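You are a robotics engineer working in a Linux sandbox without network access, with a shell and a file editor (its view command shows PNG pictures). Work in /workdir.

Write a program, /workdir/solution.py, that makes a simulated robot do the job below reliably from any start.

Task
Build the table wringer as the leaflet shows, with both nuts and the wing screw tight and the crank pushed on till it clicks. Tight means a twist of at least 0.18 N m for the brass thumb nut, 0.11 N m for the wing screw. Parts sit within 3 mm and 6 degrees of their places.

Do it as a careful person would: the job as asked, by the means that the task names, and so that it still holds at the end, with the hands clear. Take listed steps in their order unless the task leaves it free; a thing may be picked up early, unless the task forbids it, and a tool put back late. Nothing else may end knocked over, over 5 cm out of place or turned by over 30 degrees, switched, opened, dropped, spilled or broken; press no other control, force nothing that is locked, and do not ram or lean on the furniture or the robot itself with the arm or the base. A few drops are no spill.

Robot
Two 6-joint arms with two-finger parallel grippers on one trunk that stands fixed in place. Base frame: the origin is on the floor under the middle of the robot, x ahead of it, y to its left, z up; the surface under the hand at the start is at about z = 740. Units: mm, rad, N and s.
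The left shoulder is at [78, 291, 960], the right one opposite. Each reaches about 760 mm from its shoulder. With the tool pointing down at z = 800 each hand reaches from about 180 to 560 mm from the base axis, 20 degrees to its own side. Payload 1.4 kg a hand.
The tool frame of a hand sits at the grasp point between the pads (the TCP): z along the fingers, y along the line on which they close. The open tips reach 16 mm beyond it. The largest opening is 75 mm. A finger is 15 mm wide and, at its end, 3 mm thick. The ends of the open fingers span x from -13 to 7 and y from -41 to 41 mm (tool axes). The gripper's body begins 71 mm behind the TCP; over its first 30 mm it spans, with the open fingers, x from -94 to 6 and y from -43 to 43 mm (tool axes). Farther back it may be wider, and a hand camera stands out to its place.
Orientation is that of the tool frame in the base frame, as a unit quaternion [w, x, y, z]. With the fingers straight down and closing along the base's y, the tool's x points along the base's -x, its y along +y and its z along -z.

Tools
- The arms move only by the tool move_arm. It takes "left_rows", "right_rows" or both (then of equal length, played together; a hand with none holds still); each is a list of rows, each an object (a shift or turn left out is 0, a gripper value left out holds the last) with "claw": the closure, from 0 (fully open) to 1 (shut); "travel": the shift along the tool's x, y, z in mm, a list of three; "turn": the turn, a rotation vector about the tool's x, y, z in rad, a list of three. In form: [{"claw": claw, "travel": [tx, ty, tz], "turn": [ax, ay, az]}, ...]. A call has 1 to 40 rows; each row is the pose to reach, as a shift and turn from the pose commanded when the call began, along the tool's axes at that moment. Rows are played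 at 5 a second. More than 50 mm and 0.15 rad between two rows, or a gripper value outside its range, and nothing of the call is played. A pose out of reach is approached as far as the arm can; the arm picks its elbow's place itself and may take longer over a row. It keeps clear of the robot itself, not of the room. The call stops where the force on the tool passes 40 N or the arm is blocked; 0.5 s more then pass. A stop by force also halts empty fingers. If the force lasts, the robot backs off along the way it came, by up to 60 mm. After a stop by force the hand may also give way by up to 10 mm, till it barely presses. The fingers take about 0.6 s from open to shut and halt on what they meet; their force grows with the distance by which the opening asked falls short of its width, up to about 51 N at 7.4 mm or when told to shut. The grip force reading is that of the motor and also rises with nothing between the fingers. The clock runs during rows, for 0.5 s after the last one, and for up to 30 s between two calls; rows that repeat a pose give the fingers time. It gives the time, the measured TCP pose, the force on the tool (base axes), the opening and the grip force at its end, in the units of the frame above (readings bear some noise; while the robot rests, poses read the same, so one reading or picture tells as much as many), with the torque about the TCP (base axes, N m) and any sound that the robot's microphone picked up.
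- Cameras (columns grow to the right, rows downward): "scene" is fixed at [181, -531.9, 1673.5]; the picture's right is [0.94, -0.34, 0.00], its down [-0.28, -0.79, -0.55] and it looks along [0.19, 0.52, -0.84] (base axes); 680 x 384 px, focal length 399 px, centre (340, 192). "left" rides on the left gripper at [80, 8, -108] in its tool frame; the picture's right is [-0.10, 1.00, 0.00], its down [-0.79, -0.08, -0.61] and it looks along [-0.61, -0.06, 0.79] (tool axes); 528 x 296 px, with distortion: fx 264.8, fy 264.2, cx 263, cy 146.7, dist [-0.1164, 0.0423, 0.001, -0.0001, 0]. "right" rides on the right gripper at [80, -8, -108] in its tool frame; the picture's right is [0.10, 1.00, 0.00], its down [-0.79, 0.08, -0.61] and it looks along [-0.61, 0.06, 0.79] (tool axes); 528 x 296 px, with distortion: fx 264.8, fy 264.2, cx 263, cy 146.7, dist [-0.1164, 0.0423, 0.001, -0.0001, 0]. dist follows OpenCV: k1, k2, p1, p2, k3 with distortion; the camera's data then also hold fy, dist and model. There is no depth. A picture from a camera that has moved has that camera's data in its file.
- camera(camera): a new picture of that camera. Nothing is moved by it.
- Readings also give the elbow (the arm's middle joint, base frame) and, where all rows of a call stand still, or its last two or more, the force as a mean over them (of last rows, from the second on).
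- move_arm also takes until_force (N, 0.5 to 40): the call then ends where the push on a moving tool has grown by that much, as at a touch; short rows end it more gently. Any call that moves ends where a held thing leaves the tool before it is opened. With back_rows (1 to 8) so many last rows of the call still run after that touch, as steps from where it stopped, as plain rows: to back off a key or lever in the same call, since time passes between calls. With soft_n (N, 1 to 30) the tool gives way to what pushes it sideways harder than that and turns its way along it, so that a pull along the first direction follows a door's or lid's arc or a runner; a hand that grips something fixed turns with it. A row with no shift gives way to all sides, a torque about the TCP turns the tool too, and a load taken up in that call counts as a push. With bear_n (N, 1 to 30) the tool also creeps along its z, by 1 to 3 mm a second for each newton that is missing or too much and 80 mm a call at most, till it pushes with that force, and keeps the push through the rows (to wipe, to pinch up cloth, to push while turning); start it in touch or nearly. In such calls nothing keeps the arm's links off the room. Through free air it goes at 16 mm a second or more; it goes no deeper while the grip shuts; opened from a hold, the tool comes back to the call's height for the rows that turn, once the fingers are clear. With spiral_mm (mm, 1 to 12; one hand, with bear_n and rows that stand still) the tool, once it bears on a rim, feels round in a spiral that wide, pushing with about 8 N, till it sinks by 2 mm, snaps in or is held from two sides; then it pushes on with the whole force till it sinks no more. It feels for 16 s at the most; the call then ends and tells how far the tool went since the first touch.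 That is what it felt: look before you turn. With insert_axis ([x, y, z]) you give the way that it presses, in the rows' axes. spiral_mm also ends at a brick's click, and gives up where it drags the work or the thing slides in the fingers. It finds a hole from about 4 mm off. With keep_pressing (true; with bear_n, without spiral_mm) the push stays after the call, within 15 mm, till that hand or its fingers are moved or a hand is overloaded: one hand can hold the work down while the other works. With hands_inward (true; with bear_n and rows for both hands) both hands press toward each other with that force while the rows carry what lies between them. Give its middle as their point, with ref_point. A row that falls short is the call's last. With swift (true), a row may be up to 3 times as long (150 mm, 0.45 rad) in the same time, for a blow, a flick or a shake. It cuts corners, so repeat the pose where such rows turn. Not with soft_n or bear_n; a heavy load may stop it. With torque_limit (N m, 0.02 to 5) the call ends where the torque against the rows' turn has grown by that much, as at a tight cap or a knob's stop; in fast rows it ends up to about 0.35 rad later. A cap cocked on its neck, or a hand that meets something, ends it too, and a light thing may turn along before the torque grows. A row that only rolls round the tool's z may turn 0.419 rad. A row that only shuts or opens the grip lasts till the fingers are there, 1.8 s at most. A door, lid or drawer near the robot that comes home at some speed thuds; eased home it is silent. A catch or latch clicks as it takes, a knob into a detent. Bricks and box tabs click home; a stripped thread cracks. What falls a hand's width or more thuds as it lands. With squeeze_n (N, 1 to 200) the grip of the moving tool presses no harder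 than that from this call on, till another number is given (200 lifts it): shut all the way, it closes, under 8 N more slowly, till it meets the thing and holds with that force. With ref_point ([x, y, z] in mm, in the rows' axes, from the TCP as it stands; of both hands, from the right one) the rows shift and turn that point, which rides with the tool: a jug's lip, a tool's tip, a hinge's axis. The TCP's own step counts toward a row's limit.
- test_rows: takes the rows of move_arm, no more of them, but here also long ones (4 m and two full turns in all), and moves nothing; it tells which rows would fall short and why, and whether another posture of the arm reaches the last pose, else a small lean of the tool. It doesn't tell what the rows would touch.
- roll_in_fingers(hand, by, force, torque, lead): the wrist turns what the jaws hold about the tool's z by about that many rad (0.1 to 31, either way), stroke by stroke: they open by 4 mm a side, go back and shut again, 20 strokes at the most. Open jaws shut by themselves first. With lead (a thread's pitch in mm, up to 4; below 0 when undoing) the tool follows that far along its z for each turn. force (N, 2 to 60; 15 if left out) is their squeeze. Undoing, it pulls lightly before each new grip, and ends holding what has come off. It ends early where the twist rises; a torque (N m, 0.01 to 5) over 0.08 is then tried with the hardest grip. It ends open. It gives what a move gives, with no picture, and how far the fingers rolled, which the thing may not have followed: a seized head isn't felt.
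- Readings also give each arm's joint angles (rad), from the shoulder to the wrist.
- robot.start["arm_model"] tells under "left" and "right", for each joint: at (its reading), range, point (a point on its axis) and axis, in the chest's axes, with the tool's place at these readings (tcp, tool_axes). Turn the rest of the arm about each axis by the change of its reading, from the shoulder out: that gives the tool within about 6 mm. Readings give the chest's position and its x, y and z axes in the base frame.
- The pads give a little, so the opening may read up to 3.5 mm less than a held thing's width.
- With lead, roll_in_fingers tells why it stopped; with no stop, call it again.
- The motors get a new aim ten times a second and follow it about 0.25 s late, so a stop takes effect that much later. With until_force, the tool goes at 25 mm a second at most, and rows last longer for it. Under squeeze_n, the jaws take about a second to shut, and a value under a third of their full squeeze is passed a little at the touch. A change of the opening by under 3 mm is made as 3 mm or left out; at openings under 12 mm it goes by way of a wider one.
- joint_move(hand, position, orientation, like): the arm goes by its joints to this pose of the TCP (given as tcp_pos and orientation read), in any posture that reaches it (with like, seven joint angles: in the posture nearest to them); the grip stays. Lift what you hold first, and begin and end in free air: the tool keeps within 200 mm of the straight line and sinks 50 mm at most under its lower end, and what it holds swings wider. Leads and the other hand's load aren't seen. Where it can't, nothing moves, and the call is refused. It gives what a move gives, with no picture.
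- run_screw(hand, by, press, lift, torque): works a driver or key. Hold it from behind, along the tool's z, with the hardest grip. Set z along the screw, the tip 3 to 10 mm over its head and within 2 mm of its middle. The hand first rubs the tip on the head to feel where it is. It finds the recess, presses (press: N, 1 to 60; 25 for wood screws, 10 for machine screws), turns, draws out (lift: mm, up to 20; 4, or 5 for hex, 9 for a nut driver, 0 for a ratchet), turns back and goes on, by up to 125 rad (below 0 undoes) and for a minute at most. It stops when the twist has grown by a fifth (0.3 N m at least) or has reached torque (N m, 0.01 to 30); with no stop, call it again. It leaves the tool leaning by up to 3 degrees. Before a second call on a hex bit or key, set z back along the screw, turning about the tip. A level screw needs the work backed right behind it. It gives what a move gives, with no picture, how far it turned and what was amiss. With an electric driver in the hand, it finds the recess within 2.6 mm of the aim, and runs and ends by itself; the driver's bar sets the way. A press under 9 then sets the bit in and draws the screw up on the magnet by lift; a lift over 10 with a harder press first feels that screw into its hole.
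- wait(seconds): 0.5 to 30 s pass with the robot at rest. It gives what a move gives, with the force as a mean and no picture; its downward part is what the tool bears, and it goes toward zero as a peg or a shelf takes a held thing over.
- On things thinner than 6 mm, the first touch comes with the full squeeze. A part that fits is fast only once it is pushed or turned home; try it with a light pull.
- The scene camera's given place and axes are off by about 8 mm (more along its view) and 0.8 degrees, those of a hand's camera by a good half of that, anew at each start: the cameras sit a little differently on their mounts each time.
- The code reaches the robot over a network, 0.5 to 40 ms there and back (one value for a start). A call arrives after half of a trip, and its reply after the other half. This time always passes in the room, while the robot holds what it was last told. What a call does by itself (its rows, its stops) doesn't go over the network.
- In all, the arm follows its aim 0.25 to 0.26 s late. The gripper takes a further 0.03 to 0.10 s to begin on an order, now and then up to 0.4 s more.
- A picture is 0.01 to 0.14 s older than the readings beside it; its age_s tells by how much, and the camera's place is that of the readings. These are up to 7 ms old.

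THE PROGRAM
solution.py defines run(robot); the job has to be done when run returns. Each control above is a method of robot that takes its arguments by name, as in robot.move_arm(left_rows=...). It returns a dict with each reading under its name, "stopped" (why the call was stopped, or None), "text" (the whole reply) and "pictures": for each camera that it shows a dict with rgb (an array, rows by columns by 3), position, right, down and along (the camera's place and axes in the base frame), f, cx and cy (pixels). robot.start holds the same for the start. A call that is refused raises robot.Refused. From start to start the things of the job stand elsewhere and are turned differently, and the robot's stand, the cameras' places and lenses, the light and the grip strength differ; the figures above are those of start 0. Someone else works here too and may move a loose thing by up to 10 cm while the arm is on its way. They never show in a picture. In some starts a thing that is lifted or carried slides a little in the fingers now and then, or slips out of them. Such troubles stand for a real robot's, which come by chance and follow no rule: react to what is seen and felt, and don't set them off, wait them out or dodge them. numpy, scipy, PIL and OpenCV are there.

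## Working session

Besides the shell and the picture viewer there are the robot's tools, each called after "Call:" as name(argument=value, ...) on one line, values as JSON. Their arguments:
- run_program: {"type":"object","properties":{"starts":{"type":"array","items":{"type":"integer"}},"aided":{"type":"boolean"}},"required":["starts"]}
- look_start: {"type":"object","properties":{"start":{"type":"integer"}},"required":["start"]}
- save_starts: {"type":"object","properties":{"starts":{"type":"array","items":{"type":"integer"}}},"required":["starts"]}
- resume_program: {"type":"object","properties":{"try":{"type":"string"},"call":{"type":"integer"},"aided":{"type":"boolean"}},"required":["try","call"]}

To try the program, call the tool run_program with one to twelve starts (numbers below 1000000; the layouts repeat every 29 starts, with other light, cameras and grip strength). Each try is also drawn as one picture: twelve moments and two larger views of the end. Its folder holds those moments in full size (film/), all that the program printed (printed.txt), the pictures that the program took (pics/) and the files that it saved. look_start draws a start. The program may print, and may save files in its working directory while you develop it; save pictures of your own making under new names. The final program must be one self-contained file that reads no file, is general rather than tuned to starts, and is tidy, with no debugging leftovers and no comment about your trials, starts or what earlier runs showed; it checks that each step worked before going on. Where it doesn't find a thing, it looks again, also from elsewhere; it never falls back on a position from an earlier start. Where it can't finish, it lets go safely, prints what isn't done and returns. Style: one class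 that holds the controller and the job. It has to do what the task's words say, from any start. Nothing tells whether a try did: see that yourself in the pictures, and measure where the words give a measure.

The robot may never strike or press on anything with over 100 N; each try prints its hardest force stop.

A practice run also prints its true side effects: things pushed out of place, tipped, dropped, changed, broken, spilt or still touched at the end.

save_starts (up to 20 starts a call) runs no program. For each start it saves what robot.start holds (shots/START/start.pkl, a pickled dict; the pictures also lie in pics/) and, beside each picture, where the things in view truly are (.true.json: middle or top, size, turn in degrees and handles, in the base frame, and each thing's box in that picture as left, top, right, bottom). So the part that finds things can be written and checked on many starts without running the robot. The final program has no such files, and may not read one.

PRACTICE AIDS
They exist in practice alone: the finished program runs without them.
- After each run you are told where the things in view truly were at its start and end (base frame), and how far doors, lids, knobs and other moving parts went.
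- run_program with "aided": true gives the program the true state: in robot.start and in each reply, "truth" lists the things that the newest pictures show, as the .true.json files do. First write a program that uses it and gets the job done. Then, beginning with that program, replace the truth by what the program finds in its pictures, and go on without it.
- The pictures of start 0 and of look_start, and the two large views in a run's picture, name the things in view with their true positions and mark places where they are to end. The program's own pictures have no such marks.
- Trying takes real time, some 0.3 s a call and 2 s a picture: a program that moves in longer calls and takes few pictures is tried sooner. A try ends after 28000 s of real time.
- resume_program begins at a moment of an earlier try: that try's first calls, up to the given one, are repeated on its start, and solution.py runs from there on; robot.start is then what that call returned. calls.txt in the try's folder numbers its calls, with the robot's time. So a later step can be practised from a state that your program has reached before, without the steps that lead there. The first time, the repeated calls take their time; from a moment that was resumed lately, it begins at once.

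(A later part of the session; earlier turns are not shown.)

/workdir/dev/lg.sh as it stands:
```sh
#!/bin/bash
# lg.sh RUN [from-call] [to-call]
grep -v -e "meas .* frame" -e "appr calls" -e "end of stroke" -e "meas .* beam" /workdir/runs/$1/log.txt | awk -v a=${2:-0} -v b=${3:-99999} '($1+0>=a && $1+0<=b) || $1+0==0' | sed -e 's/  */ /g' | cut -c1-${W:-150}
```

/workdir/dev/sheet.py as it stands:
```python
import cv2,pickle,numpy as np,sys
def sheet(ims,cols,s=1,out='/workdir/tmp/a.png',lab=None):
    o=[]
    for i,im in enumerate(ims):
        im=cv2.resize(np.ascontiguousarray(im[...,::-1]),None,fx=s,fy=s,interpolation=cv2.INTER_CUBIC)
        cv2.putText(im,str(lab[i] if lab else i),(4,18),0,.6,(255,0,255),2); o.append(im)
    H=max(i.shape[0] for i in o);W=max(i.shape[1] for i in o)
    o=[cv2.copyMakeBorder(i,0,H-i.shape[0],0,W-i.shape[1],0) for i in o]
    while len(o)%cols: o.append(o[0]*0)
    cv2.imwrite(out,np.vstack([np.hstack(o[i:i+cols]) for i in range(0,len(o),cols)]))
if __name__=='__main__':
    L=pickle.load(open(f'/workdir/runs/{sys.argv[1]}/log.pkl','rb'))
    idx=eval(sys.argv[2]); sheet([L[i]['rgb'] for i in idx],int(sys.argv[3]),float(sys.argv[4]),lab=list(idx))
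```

```bash
cd /workdir; grep -h "rss" runs/040_*/log.txt | awk '{print $NF}' | sort -n | tail -1; awk '/INSTALL collar/{p=1} /INSTALL screw/{p=0} p' runs/040_start122/log.txt | grep -v -e "meas .* frame" -e "end of stroke" -e "meas .* beam" | sed -e 's/  */ /g' | cut -c1-170
```

```text
474
568 888s INSTALL collar [100. -16.5 189. ]
568 888s PLAN collar left cost 3.3 tilt 20 lean 0 at [-0.2 0. 11. ] [348.5 -84.7 740. ] -> [476.7 183.9 929. ] cpu 0.3
570 892s meas 570 collar share 0.85 n 72 sur 1 [1.7 0.6 0.1] [-0. -0. 0.]
573 896s appr calls 2 miss [-0.9 0.2 -0.2] F [-5.1, 8.2, 2.2]
574 897s shut 18.7 [3.5, -5.6, 2.8]
576 899s load 576 collar share 0.99 n 57 w 18.7 [-0. -0. 0.8] [ 0. -1.6 -0. ]
578 903s load 578 collar share 0.98 n 57 w 18.7 [ 0.1 -0. 0.6] [ 0.1 -1.5 -0. ]
582 906s load 582 collar share 0.97 n 57 w 18.7 [0.1 0. 0.5] [ 0. -1.1 -0. ]
587 911s creep to 22.5 False -0.4,1.3,34.4 0.2,0.1,33.3 -0.4,0.1,30.0 0.3,-0.5,27.9 0.2,-0.0,27.0 0.3,-0.2,26.5 F [6.6, -2.5, 8.9]
589 929s FEEL True [ 0.3 -0.2 26.5] [ 3.7 -1.7 22.9] [-6.6, 3.6, 1.4]
590 930s > move_arm | stopped in row 5 (left hand): the force on the tool changed by as much as was asked; the commanded pose now lies on the row's line, as far along as 
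592 948s > move_arm | the left tool went since the first touch: [14.0, 3.8, -24.5] stopped in row 1 (left hand): it sank and bears again, or is held from two sides; the c
592 948s FEEL True [ 4.5 -2.2 22.1] [20.3 -2.6 -2. ] [0.0, 0.1, 3.5]
593 949s > move_arm | heard: thud
595 950s GAUGE 595 collar None 0.41/61 0.41/61 0.43/89 0.38/90 0.36/91 [ -1. 2.4 -30. ]
597 953s GAUGE 597 collar None 0.27/49 0.29/50 0.38/74 0.34/56 0.37/54 [ -0. -0.6 -30. ]
599 956s GAUGE 599 collar None 0.29/49 0.28/56 0.35/65 0.37/66 0.23/77 [ 2.2 0.3 -30. ]
601 959s GAUGE 601 collar None 0.32/39 0.28/53 0.23/70 0.25/72 0.14/75 [ -0.4 1.7 -30. ]
610 985s route cpu 1.7 rows None
613 997s CK collar cpu 149 rss 462
613 997s INSTALL collar [-100. 16.5 189. ]
613 997s PLAN collar left cost 3.5 tilt -20 lean 0 at [ 0.2 0. 11. ] [212.1 -58. 740. ] -> [277.7 146.3 929. ] cpu 0.4
616 1005s meas 616 collar share 0.95 n 62 sur 0 [-0.3 0.9 -0.5] [ 0.1 0. -0.1]
619 1009s appr calls 2 miss [-0.3 0.1 0.1] F [-4.7, 5.9, 2.4]
620 1010s shut 18.7 [-4.9, 6.7, 2.7]
622 1012s load 622 collar share 0.92 n 62 w 18.7 [-1.2 0. -0.7] [-0. 0.5 -0. ]
624 1016s load 624 collar share 0.87 n 62 w 18.7 [-1.2 0.1 -0.7] [-0.1 -0.5 -0. ]
628 1020s load 628 collar share 0.93 n 62 w 18.7 [-1.2 0.1 -0.6] [-0.1 -0. -0. ]
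635 1026s creep to 22.5 True -0.4,0.7,38.4 0.1,0.3,31.5 -0.7,-0.1,28.5 0.1,-0.1,26.5 -0.2,-0.1,23.8 -0.5,-0.4,21.7 F [0.9, 0.0, 2.5]
640 1031s creep to -1.0 False -0.4,0.0,4.4 0.1,-0.1,1.9 -1.2,-1.4,0.7 -1.0,-1.3,0.4 -0.9,-1.1,0.2 F [-0.5, 2.8, 10.8]
643 1035s GAUGE 643 collar [ 0.2 -0.1 -2.5] 1.00/44 [ 1. -1.1 60. ]
643 1035s CK collar cpu 151 rss 462
643 1035s INSTALL nut [100. -16.5 201. ]
643 1035s PLAN nut left cost 2.1 tilt 20 lean 0 at [ 0.7 0. 11.1] [ 354.7 -139.9 740. ] -> [476.9 183.7 941. ] cpu 0.0
647 1044s meas 647 nut share 0.88 n 83 sur 2 [ 2.2 0.9 -0.4] [0.1 0. 0.1]
650 1048s appr calls 2 miss [-0.5 -1.3 0.5] F [-4.0, 4.2, 2.4]
651 1049s shut 26.3 [-3.6, 3.6, 3.6]
653 1051s load 653 nut share 1.00 n 72 w 26.3 [1.9 0. 0.2] [ 0. 1.3 -0. ]
655 1055s load 655 nut share 0.97 n 72 w 26.3 [ 1.8 -0. 0.4] [-0.1 1.3 0.1]
659 1058s load 659 nut share 0.97 n 72 w 26.3 [ 1.8 -0. 0.4] [-0.1 1.4 0.1]
665 1064s creep to 10.5 True -0.9,-0.0,27.0 0.1,-0.2,22.4 -0.5,-0.1,18.7 -0.1,-0.1,16.6 0.5,0.2,14.3 -0.2,0.8,11.4 F [8.0, -2.5, 2.4]
666 1065s creep to 8.0 True -0.2,0.8,11.4 -0.5,0.5,8.5 F [7.6, -2.1, 2.5]
669 1068s GAUGE 669 nut [-0.3 0.7 8.4] 0.82/92 [ 1.6 0.7 -29.9]
672 1071s GAUGE 672 nut [-0.9 1.3 10.1] 0.89/95 [ 1.6 0.7 -30. ]
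674 1074s appr calls 2 miss [-1.6 1. 1.1] F [-6.9, 1.0, -3.6]
698 1126s GAUGE 698 nut [-0.5 -0.4 5.2] 0.92/87 [ 1.5 0.1 50. ]
729 1192s GAUGE 729 nut [0.9 0.8 3.5] 0.90/95 [ 1.4 -0.9 -30. ]
760 1263s GAUGE 760 nut [0.3 1.2 0.7] 0.87/102 [ 1.1 1.9 -110. ]
764 1270s > move_arm | stopped in row 3 (left hand): the torque grew by the amount asked; the commanded pose is now the measured one
771 1279s CK nut cpu 153 rss 462
771 1279s INSTALL nut [-100. 16.5 201. ]
771 1279s PLAN nut right cost 2.4 tilt 38 lean 0 at [ 1.2 0. 11.4] [ 249.6 -379.6 740. ] -> [277.7 146.4 941. ] cpu 0.1
775 1288s meas 775 nut share 0.88 n 83 sur 1 [ 1.3 1.6 -0.1] [ 0.1 -0. 0. ]
778 1292s appr calls 2 miss [0.7 1. 0.6] F [0.2, -2.3, 2.1]
779 1293s shut 26.3 [-2.9, -0.8, 3.0]
781 1295s load 781 nut share 0.96 n 60 w 26.5 [-0.4 -0. -0.7] [-0.1 0.5 0.1]
784 1302s load 784 nut share 0.89 n 61 w 26.3 [-0.6 -0. -0.3] [-0. -0.2 0.1]
788 1306s load 788 nut share 0.84 n 61 w 26.3 [-0.6 -0. -0.3] [-0. -0.2 0. ]
794 1311s creep to 10.5 True -1.3,-0.6,26.1 0.4,-0.0,20.2 -0.5,0.3,17.2 -0.0,0.6,15.2 1.2,-0.1,12.7 0.8,0.3,9.7 F [0.5, 1.0, 1.5]
796 1313s creep to 8.0 False 0.8,0.3,9.7 0.5,0.6,9.5 0.7,0.4,9.2 F [2.1, 5.8, 8.0]
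799 1316s GAUGE 799 nut [0.6 0.7 7.9] 0.80/77 [ 0.4 -0.3 15. ]
802 1326s GAUGE 802 nut [-0.5 1.1 11.4] 0.85/90 [-0.8 -0.3 15. ]
804 1329s appr calls 2 miss [-0.7 -1.5 0.6] F [-4.5, 1.7, -2.9]
828 1380s GAUGE 828 nut [1.4 1.1 7.7] 0.77/103 [ 1.6 -1.2 15. ]
859 1447s GAUGE 859 nut [1.5 0.8 4.4] 0.78/103 [ 2.2 1.4 -165. ]
881 1494s > move_arm | stopped in row 5 (left hand): the torque grew by the amount asked; the commanded pose is now the measured one
887 1502s CK nut cpu 156 rss 462
```

```bash
cd /workdir; W=190 dev/lg.sh 040_start121 44 120
```

```text
44 55s CK survey cpu 59 rss 343
44 55s walks 323 (5.4, [(-1, -50)], ['beam', 'spring', 'bearing'], array([387., 172.]), 41)
44 55s PLAN pan left cost 2.2 tilt 20 lean 0 at [ 0. 48.6 13. ] [349.9 476.8 740. ] -> [387. 171.7 760. ] cpu 0.3
44 55s PLAN wooden roller left cost 4.3 tilt -10 lean 0 at [20.9 -0. -4.9] [497.8 507.9 770. ] -> [387. 171.7 818. ] cpu 1.3
44 55s PLAN top roller left cost 2.7 tilt 38 lean 0 at [ 3.1 0. -3.9] [578.8 495.4 770. ] -> [387. 171.7 862. ] cpu 0.9
44 55s next_walk cpu 13
44 55s PLAN spring right cost 2.0 tilt 10 lean 0 at [ 0.5 0. 16. ] [381.5 81.3 740. ] -> [ 370. -420. 740.] cpu 0.0
48 98s meas 48 spring share 1.00 n 98 sur 1 [ 0.2 -0.7 1.2] [-0.1 -0.1 -0.5]
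52 102s shut 11.3 [-9.2, -8.9, 1.4]
54 104s load 54 spring share 1.00 n 47 w 11.3 [-0.2 -0. -0.3] [-0. -0.4 0. ]
56 110s load 56 spring share 1.00 n 47 w 11.3 [-0.1 -0.1 -0.1] [-0. -0.5 0. ]
61 116s meas 61 spring share 0.95 n 99 sur 0 [ 1.7 0.2 -0.9] [0.1 0. 0.3]
61 116s PLAN beam right cost 2.8 tilt 20 lean 0 at [-19.3 0. 10.1] [265.3 146.7 740. ] -> [ 580. -180. 740.] cpu 0.1
68 128s shut 53.8 [2.9, 5.1, 6.0]
70 129s load 70 beam share 1.00 n 165 w 53.8 [-0.9 -0.1 0.5] [-0.3 -0.1 -0.9]
72 136s load 72 beam share 0.99 n 165 w 53.8 [-0.8 -0.1 0.4] [-0.3 -0.1 -0.9]
77 141s PLAN bearing left cost 2.4 tilt 30 lean 0 at [ 0. 0. 15.] [369.3 234.4 740. ] -> [250. 570. 740.] cpu 0.0
81 151s meas 81 bearing share 0.94 n 128 sur 1 [ 0.8 -2.1 -1. ] [ 0. -0. -0.2]
84 155s shut 24.6 [1.8, -0.7, 3.4]
86 157s load 86 bearing share 0.80 n 90 w 24.6 [ 0.1 -0. 0.1] [ 0.1 -0.3 -0.1]
88 162s load 88 bearing share 0.96 n 89 w 24.6 [-0.2 -0.1 0.2] [ 0.2 -0.3 -0.3]
93 169s meas 93 bearing share 0.89 n 138 sur 1 [-1.3 -1.7 -0.6] [-0.1 0. 1.1]
93 169s SWING -1 -50 left 15 [-100. 22.2 165.4] [107.3 107.3 -33.8]
99 180s shut 16.0 [1.0, 0.2, 3.5]
108 198s > move_arm | stops so far: 1, the hardest at 40 N stopped in row 9 (left hand): the force on the tool passed its limit at 40 N (the readings are from after the stop); the commanded 
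108 198s PLAN pan left cost 2.2 tilt 20 lean 0 at [ 0. 48.6 13. ] [350.1 477. 740. ] -> [362.8 186.3 760. ] cpu 0.3
108 198s PLAN wooden roller left cost 4.4 tilt -10 lean 0 at [20.9 -0. -4.9] [497.8 507.9 770. ] -> [362.8 186.3 818. ] cpu 1.3
108 198s PLAN top roller left cost 2.7 tilt 38 lean 0 at [ 3.1 0. -3.9] [578.8 495.4 770. ] -> [362.8 186.3 862. ] cpu 0.8
108 198s next_walk cpu 7
108 198s CK placed cpu 86 rss 343
108 198s INSTALL pan [ 0. 0. 12.]
108 198s PLAN pan left cost 2.2 tilt 20 lean 0 at [ 0. 48.6 13. ] [350.1 477. 740. ] -> [362.8 186.3 760. ] cpu 0.3
109 209s > move_arm | stops so far: 2, the hardest at 43 N stopped in row 8 (left hand): the force on the tool passed its limit at 43 N (the readings are from after the stop); the commanded 
109 209s SETBACK the left hand was stopped: stopped in row 8 (left hand): the force on the tool passed its limit at 43 N (the readings are from after the stop); the commanded pose is now the
109 209s INSTALL pan [ 0. 0. 12.]
109 209s PLAN pan left cost 2.2 tilt 20 lean 0 at [ 0. 48.6 13. ] [350.1 477. 740. ] -> [362.8 186.3 760. ] cpu 0.3
110 212s > move_arm | stops so far: 3, the hardest at 47 N stopped in row 9 (left hand): the force on the tool passed its limit at 47 N (the readings are from after the stop); the commanded 
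110 212s SETBACK the left hand was stopped: stopped in row 9 (left hand): the force on the tool passed its limit at 47 N (the readings are from after the stop); the commanded pose is now the
110 212s INSTALL pan [ 0. 0. 12.]
110 212s PLAN pan left cost 2.2 tilt 20 lean 0 at [ 0. 48.6 13. ] [350.1 477. 740. ] -> [362.8 186.3 760. ] cpu 0.3
111 215s > move_arm | stops so far: 4, the hardest at 47 N stopped in row 9 (left hand): the force on the tool passed its limit at 44 N (the readings are from after the stop); the commanded 
111 215s SETBACK the left hand was stopped: stopped in row 9 (left hand): the force on the tool passed its limit at 44 N (the readings are from after the stop); the commanded pose is now the
111 215s INSTALL pan [ 0. 0. 12.]
111 215s PLAN pan left cost 2.2 tilt 20 lean 0 at [ 0. 48.6 13. ] [350.1 477. 740. ] -> [362.8 186.3 760. ] cpu 0.3
112 218s > move_arm | stops so far: 5, the hardest at 47 N stopped in row 7 (left hand): the force on the tool passed its limit at 46 N (the readings are from after the stop); the commanded 
112 218s SETBACK the left hand was stopped: stopped in row 7 (left hand): the force on the tool passed its limit at 46 N (the readings are from after the stop); the commanded pose is now the
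112 218s INSTALL pan [ 0. 0. 12.]
112 218s PLAN pan left cost 2.2 tilt 20 lean 0 at [ 0. 48.6 13. ] [350.1 477. 740. ] -> [362.8 186.3 760. ] cpu 0.3
113 220s > move_arm | stops so far: 6, the hardest at 47 N stopped in row 7 (left hand): the force on the tool passed its limit at 46 N (the readings are from after the stop); the commanded 
113 220s SETBACK the left hand was stopped: stopped in row 7 (left hand): the force on the tool passed its limit at 46 N (the readings are from after the stop); the commanded pose is now the
Traceback (most recent call last):
 File "solution.py", line 2868, in run
 try: script(s)
 ~~~~~~^^^
 File "solution.py", line 2872, in script
 def script(s): s.job()
 ~~~~~^^
 File "solution.py", line 2855, in job
 for sp in L[n-getattr(s,'redo',0):upto]: s.persist(s.install,sp)
 ~~~~~~~~~^^^^^^^^^^^^^^
 File "solution.py", line 2706, in persist
 return action(*arguments)
 File "solution.py", line 2848, in install
 try: super().install(sp)
 ~~~~~~~~~~~~~~~^^^^
 File "solution.py", line 2670, in install
 leg, self.clicked = self.bring(thing, self.seating(spot)), False
 ~~~~~~~~~~^^^^^^^^^^^^^^^^^^^^^^^^^^^
 File "solution.py", line 2372, in bring
 self.pick(thing, leg)
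 ~~~~~~~~~^^^^^^^^^^^^
 File "solution.py", line 1990, in pick
 self.travel(hand, self.backed(target(), 40), opening)
 ~~~~~~~~~~~^^^^^^^^^^^^^^^^^^^^^^^^^^^^^^^^^^^^^^^^^^
 File "solution.py", line 1498, in travel
 self.go(hand, goal, opening)
 ~~~~~~~^^^^^^^^^^^^^^^^^^^^^
 File "solution.py", line 1517, in go
 raise self.halted(hand)
<run_path>.Setback: the left hand was stopped: stopped in row 7 (left hand): the force on the tool passed its limit at 46 N (the readings are from after the stop); the commanded pose is now 

113 220s CK crash cpu 88 rss 343
```

```bash
cd /workdir; cat dev/ovs.py; awk '$1>=577 && $1<=593' runs/040_start122/log.txt | cut -c1-330; python3 dev/ovs.py 040_start122 578,582,595,628
```

```text
import sys,cv2,numpy as np,glob
# ovs.py run n,n,n [run n,n]  -> tmp/a.png
ims=[]
a=sys.argv[1:]
for run,ns in zip(a[::2],a[1::2]):
    for n in ns.split(','):
        im=cv2.imread(glob.glob(f'/workdir/runs/{run}*/ov/{int(n):04d}.jpg')[0]); ims.append(im)
k=len(ims); c=1 if k==1 else 2 if k<=4 else 3
w=min(1056,1600//c); ims=[cv2.resize(i,(w,w*592//1056),interpolation=cv2.INTER_AREA) for i in ims]
while len(ims)%c: ims.append(0*ims[0])
cv2.imwrite('/workdir/tmp/a.png',np.vstack([np.hstack(ims[i:i+c]) for i in range(0,len(ims),c)]))
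578 903s   meas 578 frame share 0.52 n 36 sur 1 BAD [0.6 0.6 0.1] [ 0.  -0.   0.1]
578 903s   meas 578 beam share 0.76 n 57 sur 6  [ 0.6 -1.4  1.5] [-0.2 -0.3 -0.1]
578 903s   load 578 collar share 0.98 n 57 w 18.7 [ 0.1 -0.   0.6] [ 0.1 -1.5 -0. ]
582 906s   meas 582 frame share 0.88 n 25 sur 2  [-0.7 -0.6 -0.3] [ 0.   0.  -0.1]
582 906s   meas 582 beam share 0.83 n 85 sur 2  [-0.3 -0.4  0.5] [-0.1 -0.  -0. ]
582 906s   load 582 collar share 0.97 n 57 w 18.7 [0.1 0.  0.5] [ 0.  -1.1 -0. ]
587 911s   creep to 22.5 False -0.4,1.3,34.4 0.2,0.1,33.3 -0.4,0.1,30.0 0.3,-0.5,27.9 0.2,-0.0,27.0 0.3,-0.2,26.5 F [6.6, -2.5, 8.9]
589 929s   FEEL True [ 0.3 -0.2 26.5] [ 3.7 -1.7 22.9] [-6.6, 3.6, 1.4]
590 930s   > move_arm | stopped in row 5 (left hand): the force on the tool changed by as much as was asked; the commanded pose now lies on the row's line, as far along as the tool got
592 948s   > move_arm | the left tool went since the first touch: [14.0, 3.8, -24.5] stopped in row 1 (left hand): it sank and bears again, or is held from two sides; the commanded pose is now the measured one
592 948s   FEEL True [ 4.5 -2.2 22.1] [20.3 -2.6 -2. ] [0.0, 0.1, 3.5]
593 949s   > move_arm | heard: thud
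```

View /workdir/tmp/a.png

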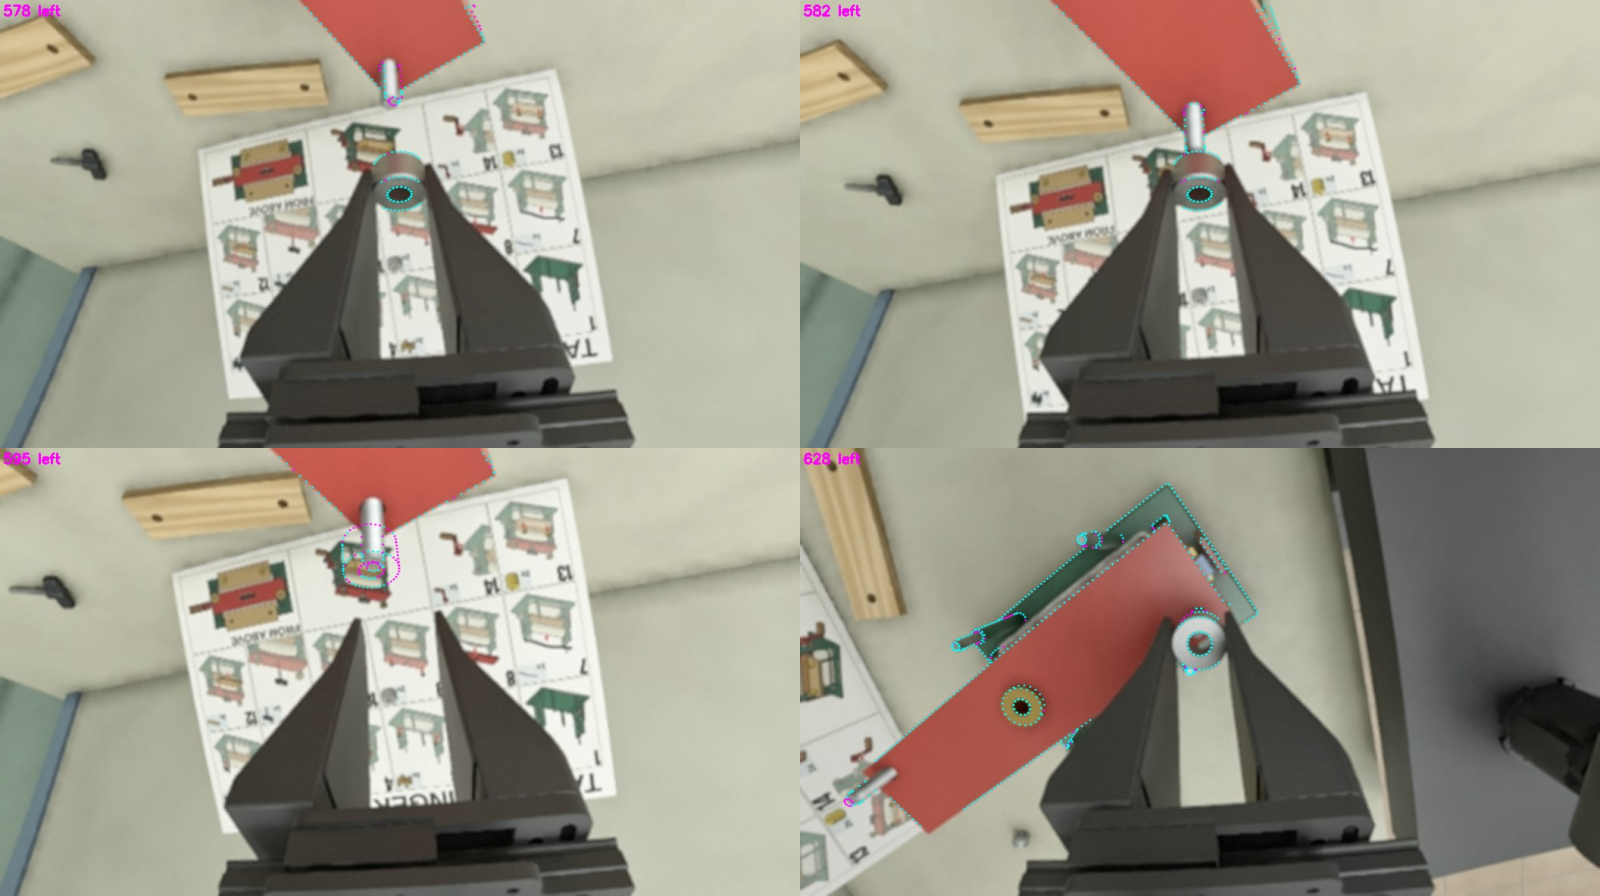

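```bash
cd /workdir; python3 - <<'EOF'
import json,glob
f=sorted(glob.glob('shots/0/pics/*scene*true.json')+glob.glob('shots/0/*scene*true.json'))[0]
d=json.load(open(f)); L=d if isinstance(d,list) else d.get('things',d)
for t in L: print({k:v for k,v in t.items() if k!='box'})
EOF
sed -n 10,52p src/e_parts.py; sed -n 75,83p src/e_parts.py
```

```text
{'name': 'wringer frame', 'centre': [526.0, 91.0, 849.0], 'size': [242.0, 140.0, 218.0], 'yaw': 67.0, 'tilt': 0, 'foot_top_z': [740.0, 958.0]}
{'name': 'drip pan', 'centre': [339.0, 459.0, 750.0], 'size': [178.0, 100.0, 20.0], 'yaw': -113.0, 'tilt': 0, 'foot_top_z': [740.0, 760.0]}
{'name': 'bronze bearing', 'centre': [317.0, 242.0, 751.0], 'size': [25.0, 28.0, 22.0], 'yaw': -118.0, 'tilt': 0, 'foot_top_z': [740.0, 762.0]}
{'name': 'pressure block', 'centre': [446.0, -363.0, 753.0], 'size': [25.0, 28.0, 26.0], 'yaw': 83.0, 'tilt': 0, 'foot_top_z': [740.0, 766.0]}
{'name': 'bronze bearing', 'centre': [497.0, 273.0, 751.0], 'size': [25.0, 28.0, 22.0], 'yaw': -80.0, 'tilt': 0, 'foot_top_z': [740.0, 762.0]}
{'name': 'pressure block', 'centre': [262.0, -145.0, 753.0], 'size': [25.0, 28.0, 26.0], 'yaw': -23.0, 'tilt': 0, 'foot_top_z': [740.0, 766.0]}
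{'name': 'wooden roller', 'centre': [493.0, 433.0, 770.0], 'size': [44.0, 44.0, 253.0], 'yaw': -11.0, 'tilt': 90, 'foot_top_z': [747.0, 793.0]}
{'name': 'top roller', 'centre': [575.0, 427.0, 770.0], 'size': [44.0, 44.0, 232.0], 'yaw': 169.0, 'tilt': 90, 'foot_top_z': [747.0, 793.0]}
{'name': 'leaf spring', 'centre': [354.0, 53.0, 750.0], 'size': [236.0, 12.0, 21.0], 'yaw': -90.0, 'tilt': 0, 'foot_top_z': [740.0, 761.0]}
{'name': 'top beam', 'centre': [294.0, 88.0, 750.0], 'size': [228.0, 54.0, 20.0], 'yaw': -93.0, 'tilt': 0, 'foot_top_z': [740.0, 760.0]}
{'name': 'steel collar', 'centre': [292.0, -355.0, 746.0], 'size': [20.0, 19.0, 12.0], 'yaw': 101.0, 'tilt': 0, 'foot_top_z': [740.0, 752.0]}
{'name': 'feed board', 'centre': [471.0, -166.0, 746.0], 'size': [160.0, 50.0, 12.0], 'yaw': -87.0, 'tilt': 0, 'foot_top_z': [740.0, 752.0]}
{'name': 'cloth guide', 'centre': [267.0, -210.0, 751.0], 'size': [21.0, 20.0, 22.0], 'yaw': 142.0, 'tilt': 0, 'foot_top_z': [740.0, 762.0]}
{'name': 'steel collar', 'centre': [532.0, -188.0, 746.0], 'size': [20.0, 19.0, 12.0], 'yaw': -20.0, 'tilt': 0, 'foot_top_z': [740.0, 752.0]}
{'name': 'feed board', 'centre': [597.0, -189.0, 746.0], 'size': [160.0, 50.0, 12.0], 'yaw': -85.0, 'tilt': 0, 'foot_top_z': [740.0, 752.0]}
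{'name': 'cloth guide', 'centre': [489.0, -281.0, 751.0], 'size': [21.0, 20.0, 22.0], 'yaw': 111.0, 'tilt': 0, 'foot_top_z': [740.0, 762.0]}
def frame_shape():
    pieces = [box(-124.6, 115, -69.3, 69.3, 1, 12, "green"),
              prism([(-24, 12), (24, 12), (14, 97.7), (-14, 97.7)], "x", -123, -119.4, "red")]
    for stud in STUDS:
        pieces += [rod(stud, "z", 173, 213.5, 3.7, "steel"),
                   rod(stud, "z", 213.5, 217.5, 3.7, "steel", 2.2)]
    for s in SIGNS:
        pieces.append(prism([(-49.3, 12), (49.3, 12), (26.6, 56), (-26.6, 56)], "x",
                            s * 92.5, s * 107.5, "green"))
        for t in SIGNS:
            pin, tip = (s * PIN_X, t * PIN_Y), 91.5 if t > 0 else 110.5
            post = [(t * 6.9, 56), (t * 26.6, 56), (t * 26.6, 173), (t * 10.8, 173), (t * 6.9, 167.3)]
            pieces += [prism(post, "x", s * 92.5, s * 107.5, "green"),
                       rod(pin, "z", 12, 86, 5.6, "green"), rod(pin, "z", 86, tip, 4, "steel"),
                       rod(pin, "z", tip, tip + 5.4, 4, "steel", 2.8)]
    return solid(pieces, 4)


def slider_shape(x, y, core, prongs, stuff):
    """A bearing or pressure block: a core between two flanges, each with two prongs."""
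    pieces = [box(-8.95, 8.95, -5.55, 5.55, *core, stuff)]
    for s in SIGNS:
        pieces.append(box(s * 8.95, s * x, -y, y, *core, stuff))
        pieces += [box(s * 8.95, s * x, t * 7.25, t * y, *prongs, stuff) for t in SIGNS]
    return solid(pieces, 1.5)


def pan_shape():
    floor = [(s * x, t * y) for s, t, order in ((1, 1, 1), (-1, 1, -1), (-1, -1, 1), (1, -1, -1))
             for x, y in ((88.8, 45), (84, 49.9))[::order]]
    pieces = [prism(floor, "z", 0, 2, "white")]
    for s in SIGNS:
        for low, high, stuff in ((0, 19.9, "wall"), (19.9, 20, "rim")):
            pieces += [box(-84, 84, s * 47.2, s * 49.9, low, high, stuff),
                       box(s * 86.1, s * 88.8, -45, 45, low, high, stuff)]
    return solid(pieces, 4)


def roller_shape(long_end, stuff):
    return solid([rod((0, 0), "x", -85.4, 85.4, 22, stuff), rod((0, 0), "x", -115.6, -85.4, 6, "steel"),
                  rod((0, 0), "x", 85.4, long_end, 6, "steel")])



SHAPES = {
    "frame": frame_shape(),
    "pan": pan_shape(),
    "bearing": slider_shape(12.6, 14, (0, 15.8), (15.8, 21.3), "brass"),
    "wooden roller": roller_shape(137, "beech"),
    "top roller": roller_shape(115.6, "white"),
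    "block": slider_shape(12.4, 13.6, (7.3, 25.9), (0, 7.3), "black"),
    "spring": spring_shape(),
```

```bash
cd /workdir; for r in runs/038_* runs/040_*; do awk -v r=${r#runs/} '/INSTALL/{k=$4} /since the first touch/{m=$0; sub(/.*first touch: /,"",m); sub(/; the comm.*/,"",m); sub(/stopped in row 1 \(.* hand\): /,"",m)} /FEEL/{$2="";print r,k,$0,"|",m; m=""}' $r/log.txt; done | sed 's/  */ /g;s/_start/_/' | cut -c1-190
```

```text
038_111 wooden 324 FEEL True [ 0.4 0.2 12.6] [-1.2 -0.1 0.3] [-2.2, -0.4, 3.8] | [-0.9, -1.0, -14.1] it sank and bears again, or is held from two sides
038_111 block 414 FEEL True [-0. -1.3 51.2] [-1.1 -0.5 19.1] [7.4, -1.5, 0.6] | [-3.3, 0.3, -33.9] it sank and bears again, or is held from two sides
038_111 collar 595 FEEL False [ 0.1 -0.1 26.9] [ 0.6 3.5 26.6] [-6.8, 0.8, -1.9] | 
038_111 nut 668 FEEL True [-0.6 -0.5 14. ] [-0.3 1.9 8.6] [5.2, 0.1, 4.4] | [-1.2, 0.7, -5.6] it sank and bears again, or is held from two sides
038_88 wooden 329 FEEL True [-0.8 0.2 11.4] [ 3.9 1.5 -0.8] [1.0, 0.0, 0.8] | [-2.5, -1.8, -15.2] it sank and bears again, or is held from two sides
038_88 block 402 FEEL False [ 0.4 -0.4 51.1] [-2. 10.6 46.7] [-0.4, -0.5, 1.4] | 
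038_88 block 414 FEEL True [ 0.4 -0.4 51.8] [-0.2 0.8 29. ] [-1.3, -1.2, 0.8] | [0.9, 0.3, -23.8] it sank and bears again, or is held from two sides
038_88 block 463 FEEL True [-0.7 -0.1 50.3] [ 0.2 -0.7 19.9] [-1.1, 1.9, 4.1] | [-0.3, 1.5, -31.9] it sank and bears again, or is held from two sides
038_88 collar 581 FEEL True [ 1.4 -0.5 26.2] [ 1. -3.1 1.6] [2.3, 1.2, 2.7] | [-1.1, 2.1, -25.8] it sank and bears again, or is held from two sides
038_96 bearing 331 FEEL False [ 0.5 -4.6 117. ] [ 3.6 -5.8 116. ] [-4.6, -0.5, 1.6] | 
038_96 bearing 342 FEEL False [ 1.5 -3.1 118.8] [ 2.8 -9. 116. ] [-8.7, -0.4, 6.8] | 
038_96 bearing 355 FEEL False [ 3.5 -2.8 121.2] [ 2.6 -9.1 116.1] [-7.7, 3.8, 9.2] | [-1.0, 0.0, -0.9] it sank and bears again, or is held from two sides
038_96 bearing 368 FEEL False [ -3. -2.9 113.9] [ -4.3 -1.5 113. ] [-4.1, -1.2, 3.9] | [-3.7, 1.7, -3.3] it sank and bears again, or is held from two sides
038_96 wooden 512 FEEL True [-1. 0.7 15.4] [-4. -0.6 1.6] [0.0, 0.5, 1.5] | [-1.0, -1.8, -15.5] it sank and bears again, or is held from two sides
038_96 block 597 FEEL True [-0.4 -0.5 52.3] [-2.2 -1. 10.3] [0.2, -0.6, 3.9] | [-0.9, -1.5, -42.9] it sank and bears again, or is held from two sides
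040_112 pan 278 FEEL False [-2.7 -1. 33.5] [-3. -0.6 30.1] [1.9, -12.9, 9.4] | 
040_113 bearing 278 FEEL True [ -0.4 0.6 117.4] [ 0.2 -2.1 50.4] [-0.8, -0.5, 5.5] | 
040_113 block 438 FEEL True [-0.2 -0.5 50.1] [ 2.5 0.2 19.7] [5.4, 1.0, 5.6] | [-1.2, -1.6, -31.7] it sank and bears again, or is held from two sides
040_113 beam 537 FEEL True [-1.9 -0.2 45.2] [-1.2 4.4 1.9] [0.2, -1.1, 1.2] | [0.4, -7.6, -43.1] stops so far: 1, the hardest at 41 N it sank and bears again, or is held from two sides
040_113 screw 910 FEEL True [ 1.6 1.9 31.1] [ 4.3 4.3 11.7] [-2.5, 0.7, 1.7] | [-0.9, 1.1, -21.1] stops so far: 1, the hardest at 41 N it sank and bears again, or is held from two sides
040_114 beam 549 FEEL True [-2.3 1. 43.7] [-0.7 -0.7 1.9] [-3.8, 9.6, 2.7] | 
040_114 collar 580 FEEL True [ 0.1 1. 27.7] [-1.4 -0.1 2.7] [1.3, 2.9, 3.4] | [1.6, 1.3, -25.9] it sank and bears again, or is held from two sides
040_114 collar 609 FEEL True [-0. -0.6 25.5] [ 1.2 -4.3 -1.7] [-5.3, -7.0, 11.3] | 
040_119 bearing 250 FEEL True [ -0.4 -2.6 118.9] [ -0.9 1.2 100.7] [1.0, 1.7, 1.8] | [1.0, -3.8, -18.4] it sank and bears again, or is held from two sides
040_119 bearing 283 FEEL True [ -0.3 2. 117.5] [ 1.2 2.1 56.1] [-7.4, 1.9, -0.8] | [-1.8, -0.7, -62.3] it sank and bears again, or is held from two sides
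040_122 collar 589 FEEL True [ 0.3 -0.2 26.5] [ 3.7 -1.7 22.9] [-6.6, 3.6, 1.4] | 
040_122 collar 592 FEEL True [ 4.5 -2.2 22.1] [20.3 -2.6 -2. ] [0.0, 0.1, 3.5] | [14.0, 3.8, -24.5] it sank and bears again, or is held from two sides
040_123 spring 563 FEEL True [-1.6 0.2 2.1] [ 4.8 -0.5 -1.1] [0.7, 1.4, 6.5] | 
040_123 beam 589 FEEL True [ 0.2 -0.3 43.4] [-0.8 0.5 2.8] [6.4, -4.5, 4.2] | [2.2, 0.6, -41.0] it sank and bears again, or is held from two sides
040_123 nut 802 FEEL True [-0.1 0.4 18.1] [0.6 1.2 7.6] [-1.3, -1.0, 2.7] | [0.6, -0.4, -6.0] it sank and bears again, or is held from two sides
040_123 screw 918 FEEL True [-0.8 -0.6 35. ] [-4.9 -3.4 12.2] [2.0, 6.9, 9.8] | 
040_123 guide 1187 FEEL True [ 1.2 1.1 17.9] [-1.1 1.8 1.2] [-0.7, 0.9, 2.5] | [2.2, 1.5, -17.8] it sank and bears again, or is held from two sides
040_124 wooden 410 FEEL True [-0.8 -0.2 12.9] [-4.1 -1.3 0.9] [-1.5, 0.4, 2.2] | [-0.9, -2.1, -13.6] it sank and bears again, or is held from two sides
040_133 bearing 309 FEEL True [ -0.8 1.1 116.8] [ 2.5 2.3 35.7] [0.4, -2.2, 2.5] | 
040_133 spring 537 FEEL True [4.7 0.4 3.8] [13.4 7.6 0.6] [-2.3, -10.3, 10.7] | 
```

```bash
cd /workdir; sed -n 1,215p src/f_picture.py
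```

```text
# ---------------------------------------------------------------------------------------------
# Pictures, and fitting models to their edges. T is always the model's pose in the camera's axes.

def picture(raw):
    u, _, v = np.linalg.svd(np.c_[raw["right"], raw["down"], raw["along"]])
    given = shift(raw["position"])
    given[:3, :3] = u @ v
    rgb = np.asarray(raw["rgb"], "f4")
    return Record(rgb=rgb, given=given, size=np.array(rgb.shape[1::-1]),
                  focal=np.array([raw["f"], raw.get("fy", raw["f"])]),
                  centre=np.array([raw["cx"], raw["cy"]]), lens=raw.get("dist", np.zeros(5)),
                  hidden=np.zeros(rgb.shape[:2], bool), odds=None)


def project(pic, points):
    flat_xy = points[..., :2] / np.maximum(points[..., 2:], 1e-3)
    x, y, k = flat_xy[..., 0], flat_xy[..., 1], pic.lens
    r = np.minimum(x * x + y * y, 4)
    gain = 1 + k[0] * r + k[1] * r * r
    bent = np.stack([x * gain + 2 * k[2] * x * y + k[3] * (r + 2 * x * x),
                     y * gain + 2 * k[3] * x * y + k[2] * (r + 2 * y * y)], -1)
    return bent * pic.focal + pic.centre


def ray(pic, pixels):
    pixels = np.asarray(pixels, float)
    rays = np.concatenate([(pixels - pic.centre) / pic.focal, np.ones_like(pixels[..., :1])], -1)
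    for _ in range(6):
        rays[..., :2] = np.clip(rays[..., :2] + (pixels - project(pic, rays)) / pic.focal, -3, 3)
    return rays


def sample(image, pixels):
    at = np.asarray(pixels, "f4").reshape(len(pixels), -1, 2)
    out = cv2.remap(image, at[..., 0], at[..., 1], cv2.INTER_LINEAR,
                    borderMode=cv2.BORDER_REPLICATE)
    return out.reshape(pixels.shape[:-1] + image.shape[2:])


def in_view(pic, points):
    """Which points (in the camera's axes) fall on the picture, clear of the hand."""
    pixels = project(pic, points)
    seen = (points[..., 2] > 20) & ((pixels > 3) & (pixels < pic.size - 4)).all(-1)
    column, row = pixels[seen].round().astype(int).T
    seen[seen] = ~pic.hidden[row, column]
    return seen


def hand_mask(pic, mount, width):
    """The pixels that the hand itself covers."""
    mask = np.zeros(pic.rgb.shape[:2], "u1")
    hulls = [np.array(list(product((-94, 7), (-58, 58), (-63, -90))))]
    for side in (1, -1):
        cuts = finger_cuts(width, side)
        hulls += [np.r_[a, b] for a, b in zip(cuts, cuts[1:])]
    for hull in hulls:
        pixels = project(pic, apply(inv(mount), np.r_[hull, *((hull + h) / 2 for h in hull)]))
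        cv2.fillConvexPoly(mask, cv2.convexHull(pixels.round().astype("i4")), 1)
    return cv2.dilate(mask, cv2.getStructuringElement(cv2.MORPH_ELLIPSE, (7, 7))) > 0


def visible_edges(pic, model, T, others=()):
    """The edge points that should show, and the normals of the edges in the picture."""
    eye = inv(T)[:3, 3]
    X, D = edge_points(model, eye)
    keep = in_view(pic, apply(T, X))
    X, D = X[keep], D[keep]
    sight, depth = X - eye, apply(T, X)[:, 2]
    length, across = norm(sight), np.cross(D, sight)
    aside = unit(across) * (0.45 * depth / pic.focal[0])[:, None]
    rays = np.r_[sight + aside, sight - aside, sight]
    hit, stuff, normal = cast(model, eye, rays)
    own = np.isfinite(hit)
    for other, T2 in others:
        A = inv(T2) @ T
        hit2, stuff2, _ = cast(other, apply(A, eye), rays @ A[:3, :3].T)
        nearer = hit2 < hit
        hit[nearer], own[nearer] = hit2[nearer], False
        stuff = np.where(nearer, stuff2, stuff)
    behind = (np.minimum(hit, 50).reshape(3, -1) - 1) * length
    own, stuff, normal = own.reshape(3, -1), stuff.reshape(3, -1), normal.reshape(3, -1, 3)
    slack = 1.5 + depth / 200
    keep = ((behind[2] > -0.6) & (norm(across) > 0.25 * length) & (behind[:2].min(0) > -2 * slack)
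            & (own[:2] & (behind[:2] < 3 * slack)).any(0)
            & ((stuff[0] != stuff[1]) | ((normal[0] * normal[1]).sum(1) < 0.85)
               | (abs(behind[0] - behind[1]) > 6 * slack)))
    X, D = X[keep], D[keep]
    pixels = project(pic, apply(T, X))
    tangent = project(pic, apply(T, X + 0.1 * D)) - pixels
    normals = unit(tangent[:, ::-1] * (1, -1))
    normals *= np.sign(((project(pic, apply(T, X + aside[keep])) - pixels) * normals).sum(1))[:, None]
    light = (stuff[:2, keep] == "rim") * 1 - (stuff[:2, keep] == "hole")
    sharp = (stuff[0] != stuff[1])[keep] & ((stuff[:2, keep] != "wall").all(0) | light.any(0))
    plain = 1 + 2 * sharp - 0.7 * (stuff[:2, keep] == "black").all(0)
    return Record(points=X, pixels=pixels, normals=normals, plain=plain, rise=light[0] - light[1],
                  weights=np.minimum(norm(tangent) * model.step * 10 / 3, 1))


def colour_steps(pic, edges, reach):
    """Offsets along the normals, and sizes, of the three strongest steps in colour."""
    s = np.arange(-reach - 2, reach + 2.01, 0.5)
    line = edges.pixels[:, None] + edges.normals[:, None] * s[:, None]
    tangent = edges.normals[:, None, ::-1] * (1, -1)
    colours = sum(sample(pic.rgb, line + tangent * k) for k in (-1, 0, 1)) / 3
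    change = colours[:, 3:] - colours[:, :-3]
    step = norm(change) * (change.sum(-1) * edges.rise[:, None] >= 0)
    step[:, 1:-1] = (step[:, 2:] + 2 * step[:, 1:-1] + step[:, :-2]) / 4
    before, here, after = step[:, :-2], step[:, 1:-1], step[:, 2:]
    size = np.where((here > before) & (here >= after) & (here > 7), here, 0)
    offset = s[4:-1] - 0.75 + 0.25 * (after - before) / np.maximum(2 * here - before - after, 1e-6)
    best = np.argsort(-size, 1)[:, :3]
    return np.take_along_axis(offset, best, 1), np.take_along_axis(size, best, 1)


def edge_jacobian(pic, T, edges):
    """How the edge points move along their normals with a twist in the model's axes."""
    Y = apply(T, edges.points)
    moved = project(pic, Y + 0.05 * T[:3, :3].T[:, None]) - project(pic, Y)
    slope = (moved * edges.normals).sum(-1).T / 0.05
    return np.c_[slope, np.cross(edges.points, slope)]


def fit_edges(pic, model, expected, spread, others=(), start=None, reaches=(4, 2.5)):
    """Fits a model that is expected at a pose, with a covariance in its own axes.

    Gives the pose, the share of the edges that were found, and the picture's information."""
    T, prior = expected if start is None else start, np.linalg.inv(spread)
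    for reach in reaches:
        edges = visible_edges(pic, model, T, others)
        if len(edges.points) < 8:
            return Record(T=T, share=0.0, count=0, info=np.zeros((6, 6)), edges=edges)
        offsets, sizes = colour_steps(pic, edges, reach)
        merit = np.minimum(sizes / 30, 1) * np.sqrt(sizes / np.maximum(sizes[:, :1], 1e-6))
        for width in np.geomspace(0.8 * reach, max(0.25 * reach, 0.6), 5):
            moved = ((project(pic, apply(T, edges.points)) - edges.pixels) * edges.normals).sum(1)
            misses = offsets - moved[:, None]
            weights = merit / (1 + (misses / width) ** 2) ** 2
            best = np.arange(len(moved)), weights.argmax(1)
            miss, weight = misses[best], weights[best] * edges.weights * 0.5 / width ** 2
            J = edge_jacobian(pic, T, edges)
            info = J.T @ (J * weight[:, None])
            pull = J.T @ (weight * miss) - prior @ untwist(inv(expected) @ T)
            T = T @ twist(np.linalg.solve(info + prior, pull))
    edges.found, edges.miss, edges.weight = (abs(miss) < 1.0) & (weight > 0), miss, weight
    share = np.average(edges.found, weights=edges.weights * edges.plain)
    return Record(T=T, share=share, count=edges.weights.sum(), info=info, edges=edges)


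def seek(pic, model, T, motions, spread, others=()):
    """The best fit of a model that may have made any of some motions, in its own axes."""
    edges = visible_edges(pic, model, T, others)
    if len(edges.points) < 8:
        return fit_edges(pic, model, T, spread, others)
    points = apply(T @ motions, edges.points)
    pixels, aside, fits = project(pic, points), 1.5 * edges.normals, []
    step = norm(sample(pic.rgb, pixels + aside) - sample(pic.rgb, pixels - aside))
    score = (np.minimum(step, 40) * in_view(pic, points)) @ edges.weights
    for _ in range(3):
        best = score.argmax()
        fits.append(fit_edges(pic, model, T @ motions[best], spread, others))
        score[norm(pixels - pixels[best]).mean(1) < 4] = 0
    return max(fits, key=lambda fit: fit.share * min(fit.count / edges.weights.sum() + 0.3, 1))


# The edges of a finger that its own camera sees: both ends (x, y beyond the pad, z), the number
# of points, and on which side the finger lies.
FINGER_EDGES = (((6.55, 2.7, 15.7), (6.56, 7.5, -11.5), 8, 1),
                ((6.56, 7.5, -11.5), (6.76, 23.1, -49.3), 14, 1),
                ((6.3, 0.1, 15.7), (-4.4, 0.1, 15.6), 4, -1),
                ((-4.4, 0.1, 15.6), (-17.0, 0.1, 1.7), 8, -1),
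                ((-17.0, 0.1, 1.7), (-40.4, 1.7, -24.3), 10, -1))


def finger_edges(pic, mounts, width):
    """The pixels of the fingers' outlines for a stack of mounts, and the outward normals."""
    points, steps = [], []
    for side, (a, b, count, sense) in product((1, -1), FINGER_EDGES):
        a, b = (np.multiply(end, (1, side, 1)) + (0, side * width / 2, 0) for end in (a, b))
        points.append(a + np.outer((np.arange(count) + 0.5) / count, b - a))
        steps.append(np.tile(0.1 * unit(b - a) * side * sense, (count, 1)))
    points, steps = np.concatenate(points), np.concatenate(steps)
    pixels = project(pic, apply(inv(mounts), points))
    tangent = project(pic, apply(inv(mounts[0]), points + steps)) - pixels[0]
    return pixels, unit(tangent[:, ::-1] * (1, -1))


def fit_mount(hand, shots):
    """The camera's pose in the tool's axes, from (picture, opening) pairs that show the fingers."""
    usual = twist(CAMERA_MOUNT[hand])
    greys = [pic.rgb.mean(2) for pic, _ in shots]

    def mounts(v):
        return shift(v[..., :3]) @ usual @ twist(v * (0, 0, 0, 1, 1, 1))

    x, widths = np.zeros(6), [width for _, width in shots]
    for cell, count in ((2.0, 7), (0.7, 3)):
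        trial = x + np.stack(grid(*[np.arange(-count, count + 1) * cell] * 3, 0, 0, 0), 1)
        score = 0
        for (pic, _), grey, width in zip(shots, greys, widths):
            pixels, normals = finger_edges(pic, mounts(trial), width)
            step = sample(grey, pixels + 1.5 * cell * normals) - sample(
                grey, pixels - 1.5 * cell * normals)
            score = score + np.clip(step, -40, 40).sum(1)
        x = trial[score.argmax()]
    prior = np.diag([0.05] * 3 + [(0.3 * DEG) ** -2] * 3)
    nudge = np.array([0.01] * 3 + [1e-4] * 3)
    for reach in (4, 4, 3, 3, 2, 2, 2):
        info, pull, found = prior.copy(), -prior @ x, []
        s = np.arange(-reach - 1.5, reach + 1.51, 0.25)
        for (pic, _), grey, width in zip(shots, greys, widths):
            pixels, normals = finger_edges(pic, mounts(x + np.r_[[0 * x], np.diag(nudge)]), width)
            profile = sample(grey, pixels[0][:, None] + normals[:, None] * s[:, None])
            rise, at = profile[:, 6:] - profile[:, :-6], s[3:-3]
            peak = rise.max(1)
            top = np.maximum(rise - peak[:, None] / 2, 0) * (abs(at - at[rise.argmax(1), None]) < 1.6)
```

```bash
cd /workdir; sed -n 45,130p src/g_filter.py; sed -n 30,60p dev/off.py
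```

```text
        if thing is self.frame:
            G = self.follows([t for t in self.things if t.seat or t is thing])
        else:
            G = np.eye(len(self.cov))[:, thing.slot:thing.slot + 3]
        self.cov += G * np.square((mm, mm, rad)) @ G.T

    def attach(self, thing, spot, pose):
        """From now on a part's place is known as well as the frame's, but for its play."""
        thing.seat, thing.pose = spot, pose
        self.doubt(thing, 0, 0)
        A = np.eye(len(self.cov))
        A[:, self.frame.slot:self.frame.slot + 3] += self.follows([thing])
        self.cov = A @ self.cov @ A.T
        self.loosen(thing, 0.8, 0.8 / thing.model.radius)

    def forget_local(self, hand, q):
        """The local part of an arm's error holds only near the posture where it was seen."""
        keep = np.exp(-norm(q - self.seen_at[hand]) / 0.5)
        self.seen_at[hand] = q
        rows = np.arange(len(self.cov))[self.arm_slot[hand]][LOCAL]
        self.errors[hand][LOCAL] *= keep
        self.cov[rows] *= keep
        self.cov[:, rows] *= keep
        self.cov[rows, rows] += (1 - keep ** 2) * ARM_SPREAD[LOCAL] ** 2

    def shake(self, hand, rad):
        """Allows for the play in an arm's joints having shifted."""
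        rows = np.arange(len(self.cov))[self.arm_slot[hand]][LOCAL]
        self.cov[rows, rows] += (rad * np.array([0.4, 0.4, 0.4, 1, 1, 1])) ** 2

    def eye(self, pic):
        return true_tool(pic.hand, pic.q, self.errors[pic.hand]) @ self.mount[pic.hand]

    def expect(self, pic, thing):
        """The thing's pose in the camera's axes, and its derivative by the filter's state."""
        self.forget_local(pic.hand, pic.q)
        nudges = 1e-3 * ARM_SPREAD
        errors = self.errors[pic.hand] + np.r_[[0 * nudges], np.diag(nudges)]
        T = inv(true_tool(pic.hand, pic.q, errors) @ self.mount[pic.hand]) @ thing.pose
        H = np.zeros((6, len(self.cov)))
        H[:, self.arm_slot[pic.hand]] = untwist(inv(T[0]) @ T[1:]).T / nudges
        H[:3, thing.slot:thing.slot + 2] = thing.pose[:2, :3].T
        H[3:, thing.slot + 2] = thing.pose[2, :3]
        return T[0], H

    def occluders(self, pic, thing):
        back = inv(self.eye(pic))
        others = [(o.model, back @ o.pose) for o in self.things
                  if o is not thing and not o.hand and not o.lost]
        load = self.load[pic.hand]
        if load and load is not thing:
            others.append((load.model, inv(self.mount[pic.hand]) @ load.held))
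        return others

    def measure(self, pic, thing, start=None, least=0.55):
        """Fits a resting thing in a picture; a good fit goes into the filter."""
        expected, H = self.expect(pic, thing)
        sight = inv(expected)[:3, 3] - thing.model.middle
        floor = np.diag([0.12 ** 2] * 3 + [(0.08 * DEG) ** 2] * 3) + thing.model.slack
        floor[:3, :3] += np.outer(sight, sight) * 0.003 ** 2
        spread = H @ self.cov @ H.T + floor
        blur = np.sqrt(np.trace(spread[:3, :3]) + np.trace(spread[3:, 3:]) * thing.model.radius ** 2 / 3)
        reach = np.clip(1.5 * blur * pic.focal[0] / norm(sight), 3, 10 if start is None else 6)
        reaches = [r for r in (reach, 0.55 * reach) if r > 2.5] + [2.5]
        fit = fit_edges(pic, thing.model, expected, spread, self.occluders(pic, thing), start, reaches)
        miss = untwist(inv(expected) @ fit.T)
        fit.surprise = miss @ np.linalg.solve(spread, miss)
        fit.good = fit.share >= least and fit.count >= 12 and fit.surprise < 60
        if fit.good:
            damp = np.linalg.inv(2 * np.eye(6) + fit.info @ floor)
            info, pull = damp @ fit.info, damp @ (fit.info + np.linalg.inv(spread)) @ miss
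            gain = self.cov @ H.T @ np.linalg.inv(np.eye(6) + info @ (spread - floor))
            self.cov -= gain @ info @ H @ self.cov
            self.cov = (self.cov + self.cov.T) / 2
            self.correct(gain @ pull)
        return fit

    def correct(self, change):
        for hand in HANDS:
            self.errors[hand] += change[self.arm_slot[hand]]
        for thing in self.things:
            dx, dy, turn = change[thing.slot:thing.slot + 3]
            thing.pose = shift(dx, dy, 0) @ about(thing.pose[:3, 3], spin("z", turn)) @ thing.pose

def crop(pic,M,T,size=330,others=()):
    u=project(pic,apply(T,M.corners)); a=np.clip(u.min(0)-8,0,[510,280]); b=np.clip(u.max(0)+8,a+10,[528,296]); im=draw(pic,[(M,T),*others],4,(*a,*b)); s=size/max(im.shape[:2]); return cv2.resize(im,None,fx=s,fy=s,interpolation=cv2.INTER_AREA)
exec(open('/workdir/dev/hooks.py').read().split('class Dev')[0].replace('precision=1','precision=2'))
def loadck(pat):
    s=Wringer.__new__(Wringer); s.__dict__.update(_U(open(glob.glob('/workdir/runs/'+pat+'*')[0],'rb')).load()); s.__dict__.setdefault('mishaps',{h:[] for h in HANDS}); return s
def loadpic(run,n):
    d=_U(open(f'/workdir/runs/{run}/ov/{n:04d}.pkl','rb')).load(); p=Record(**d['pic']); p.rgb=p.rgb.astype('f4'); p.odds=None; return p,d['state']
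def allpics(run): return [loadpic(run,int(f[-8:-4]))[0] for f in sorted(glob.glob(f'/workdir/runs/{run}/ov/*.pkl'))]
```

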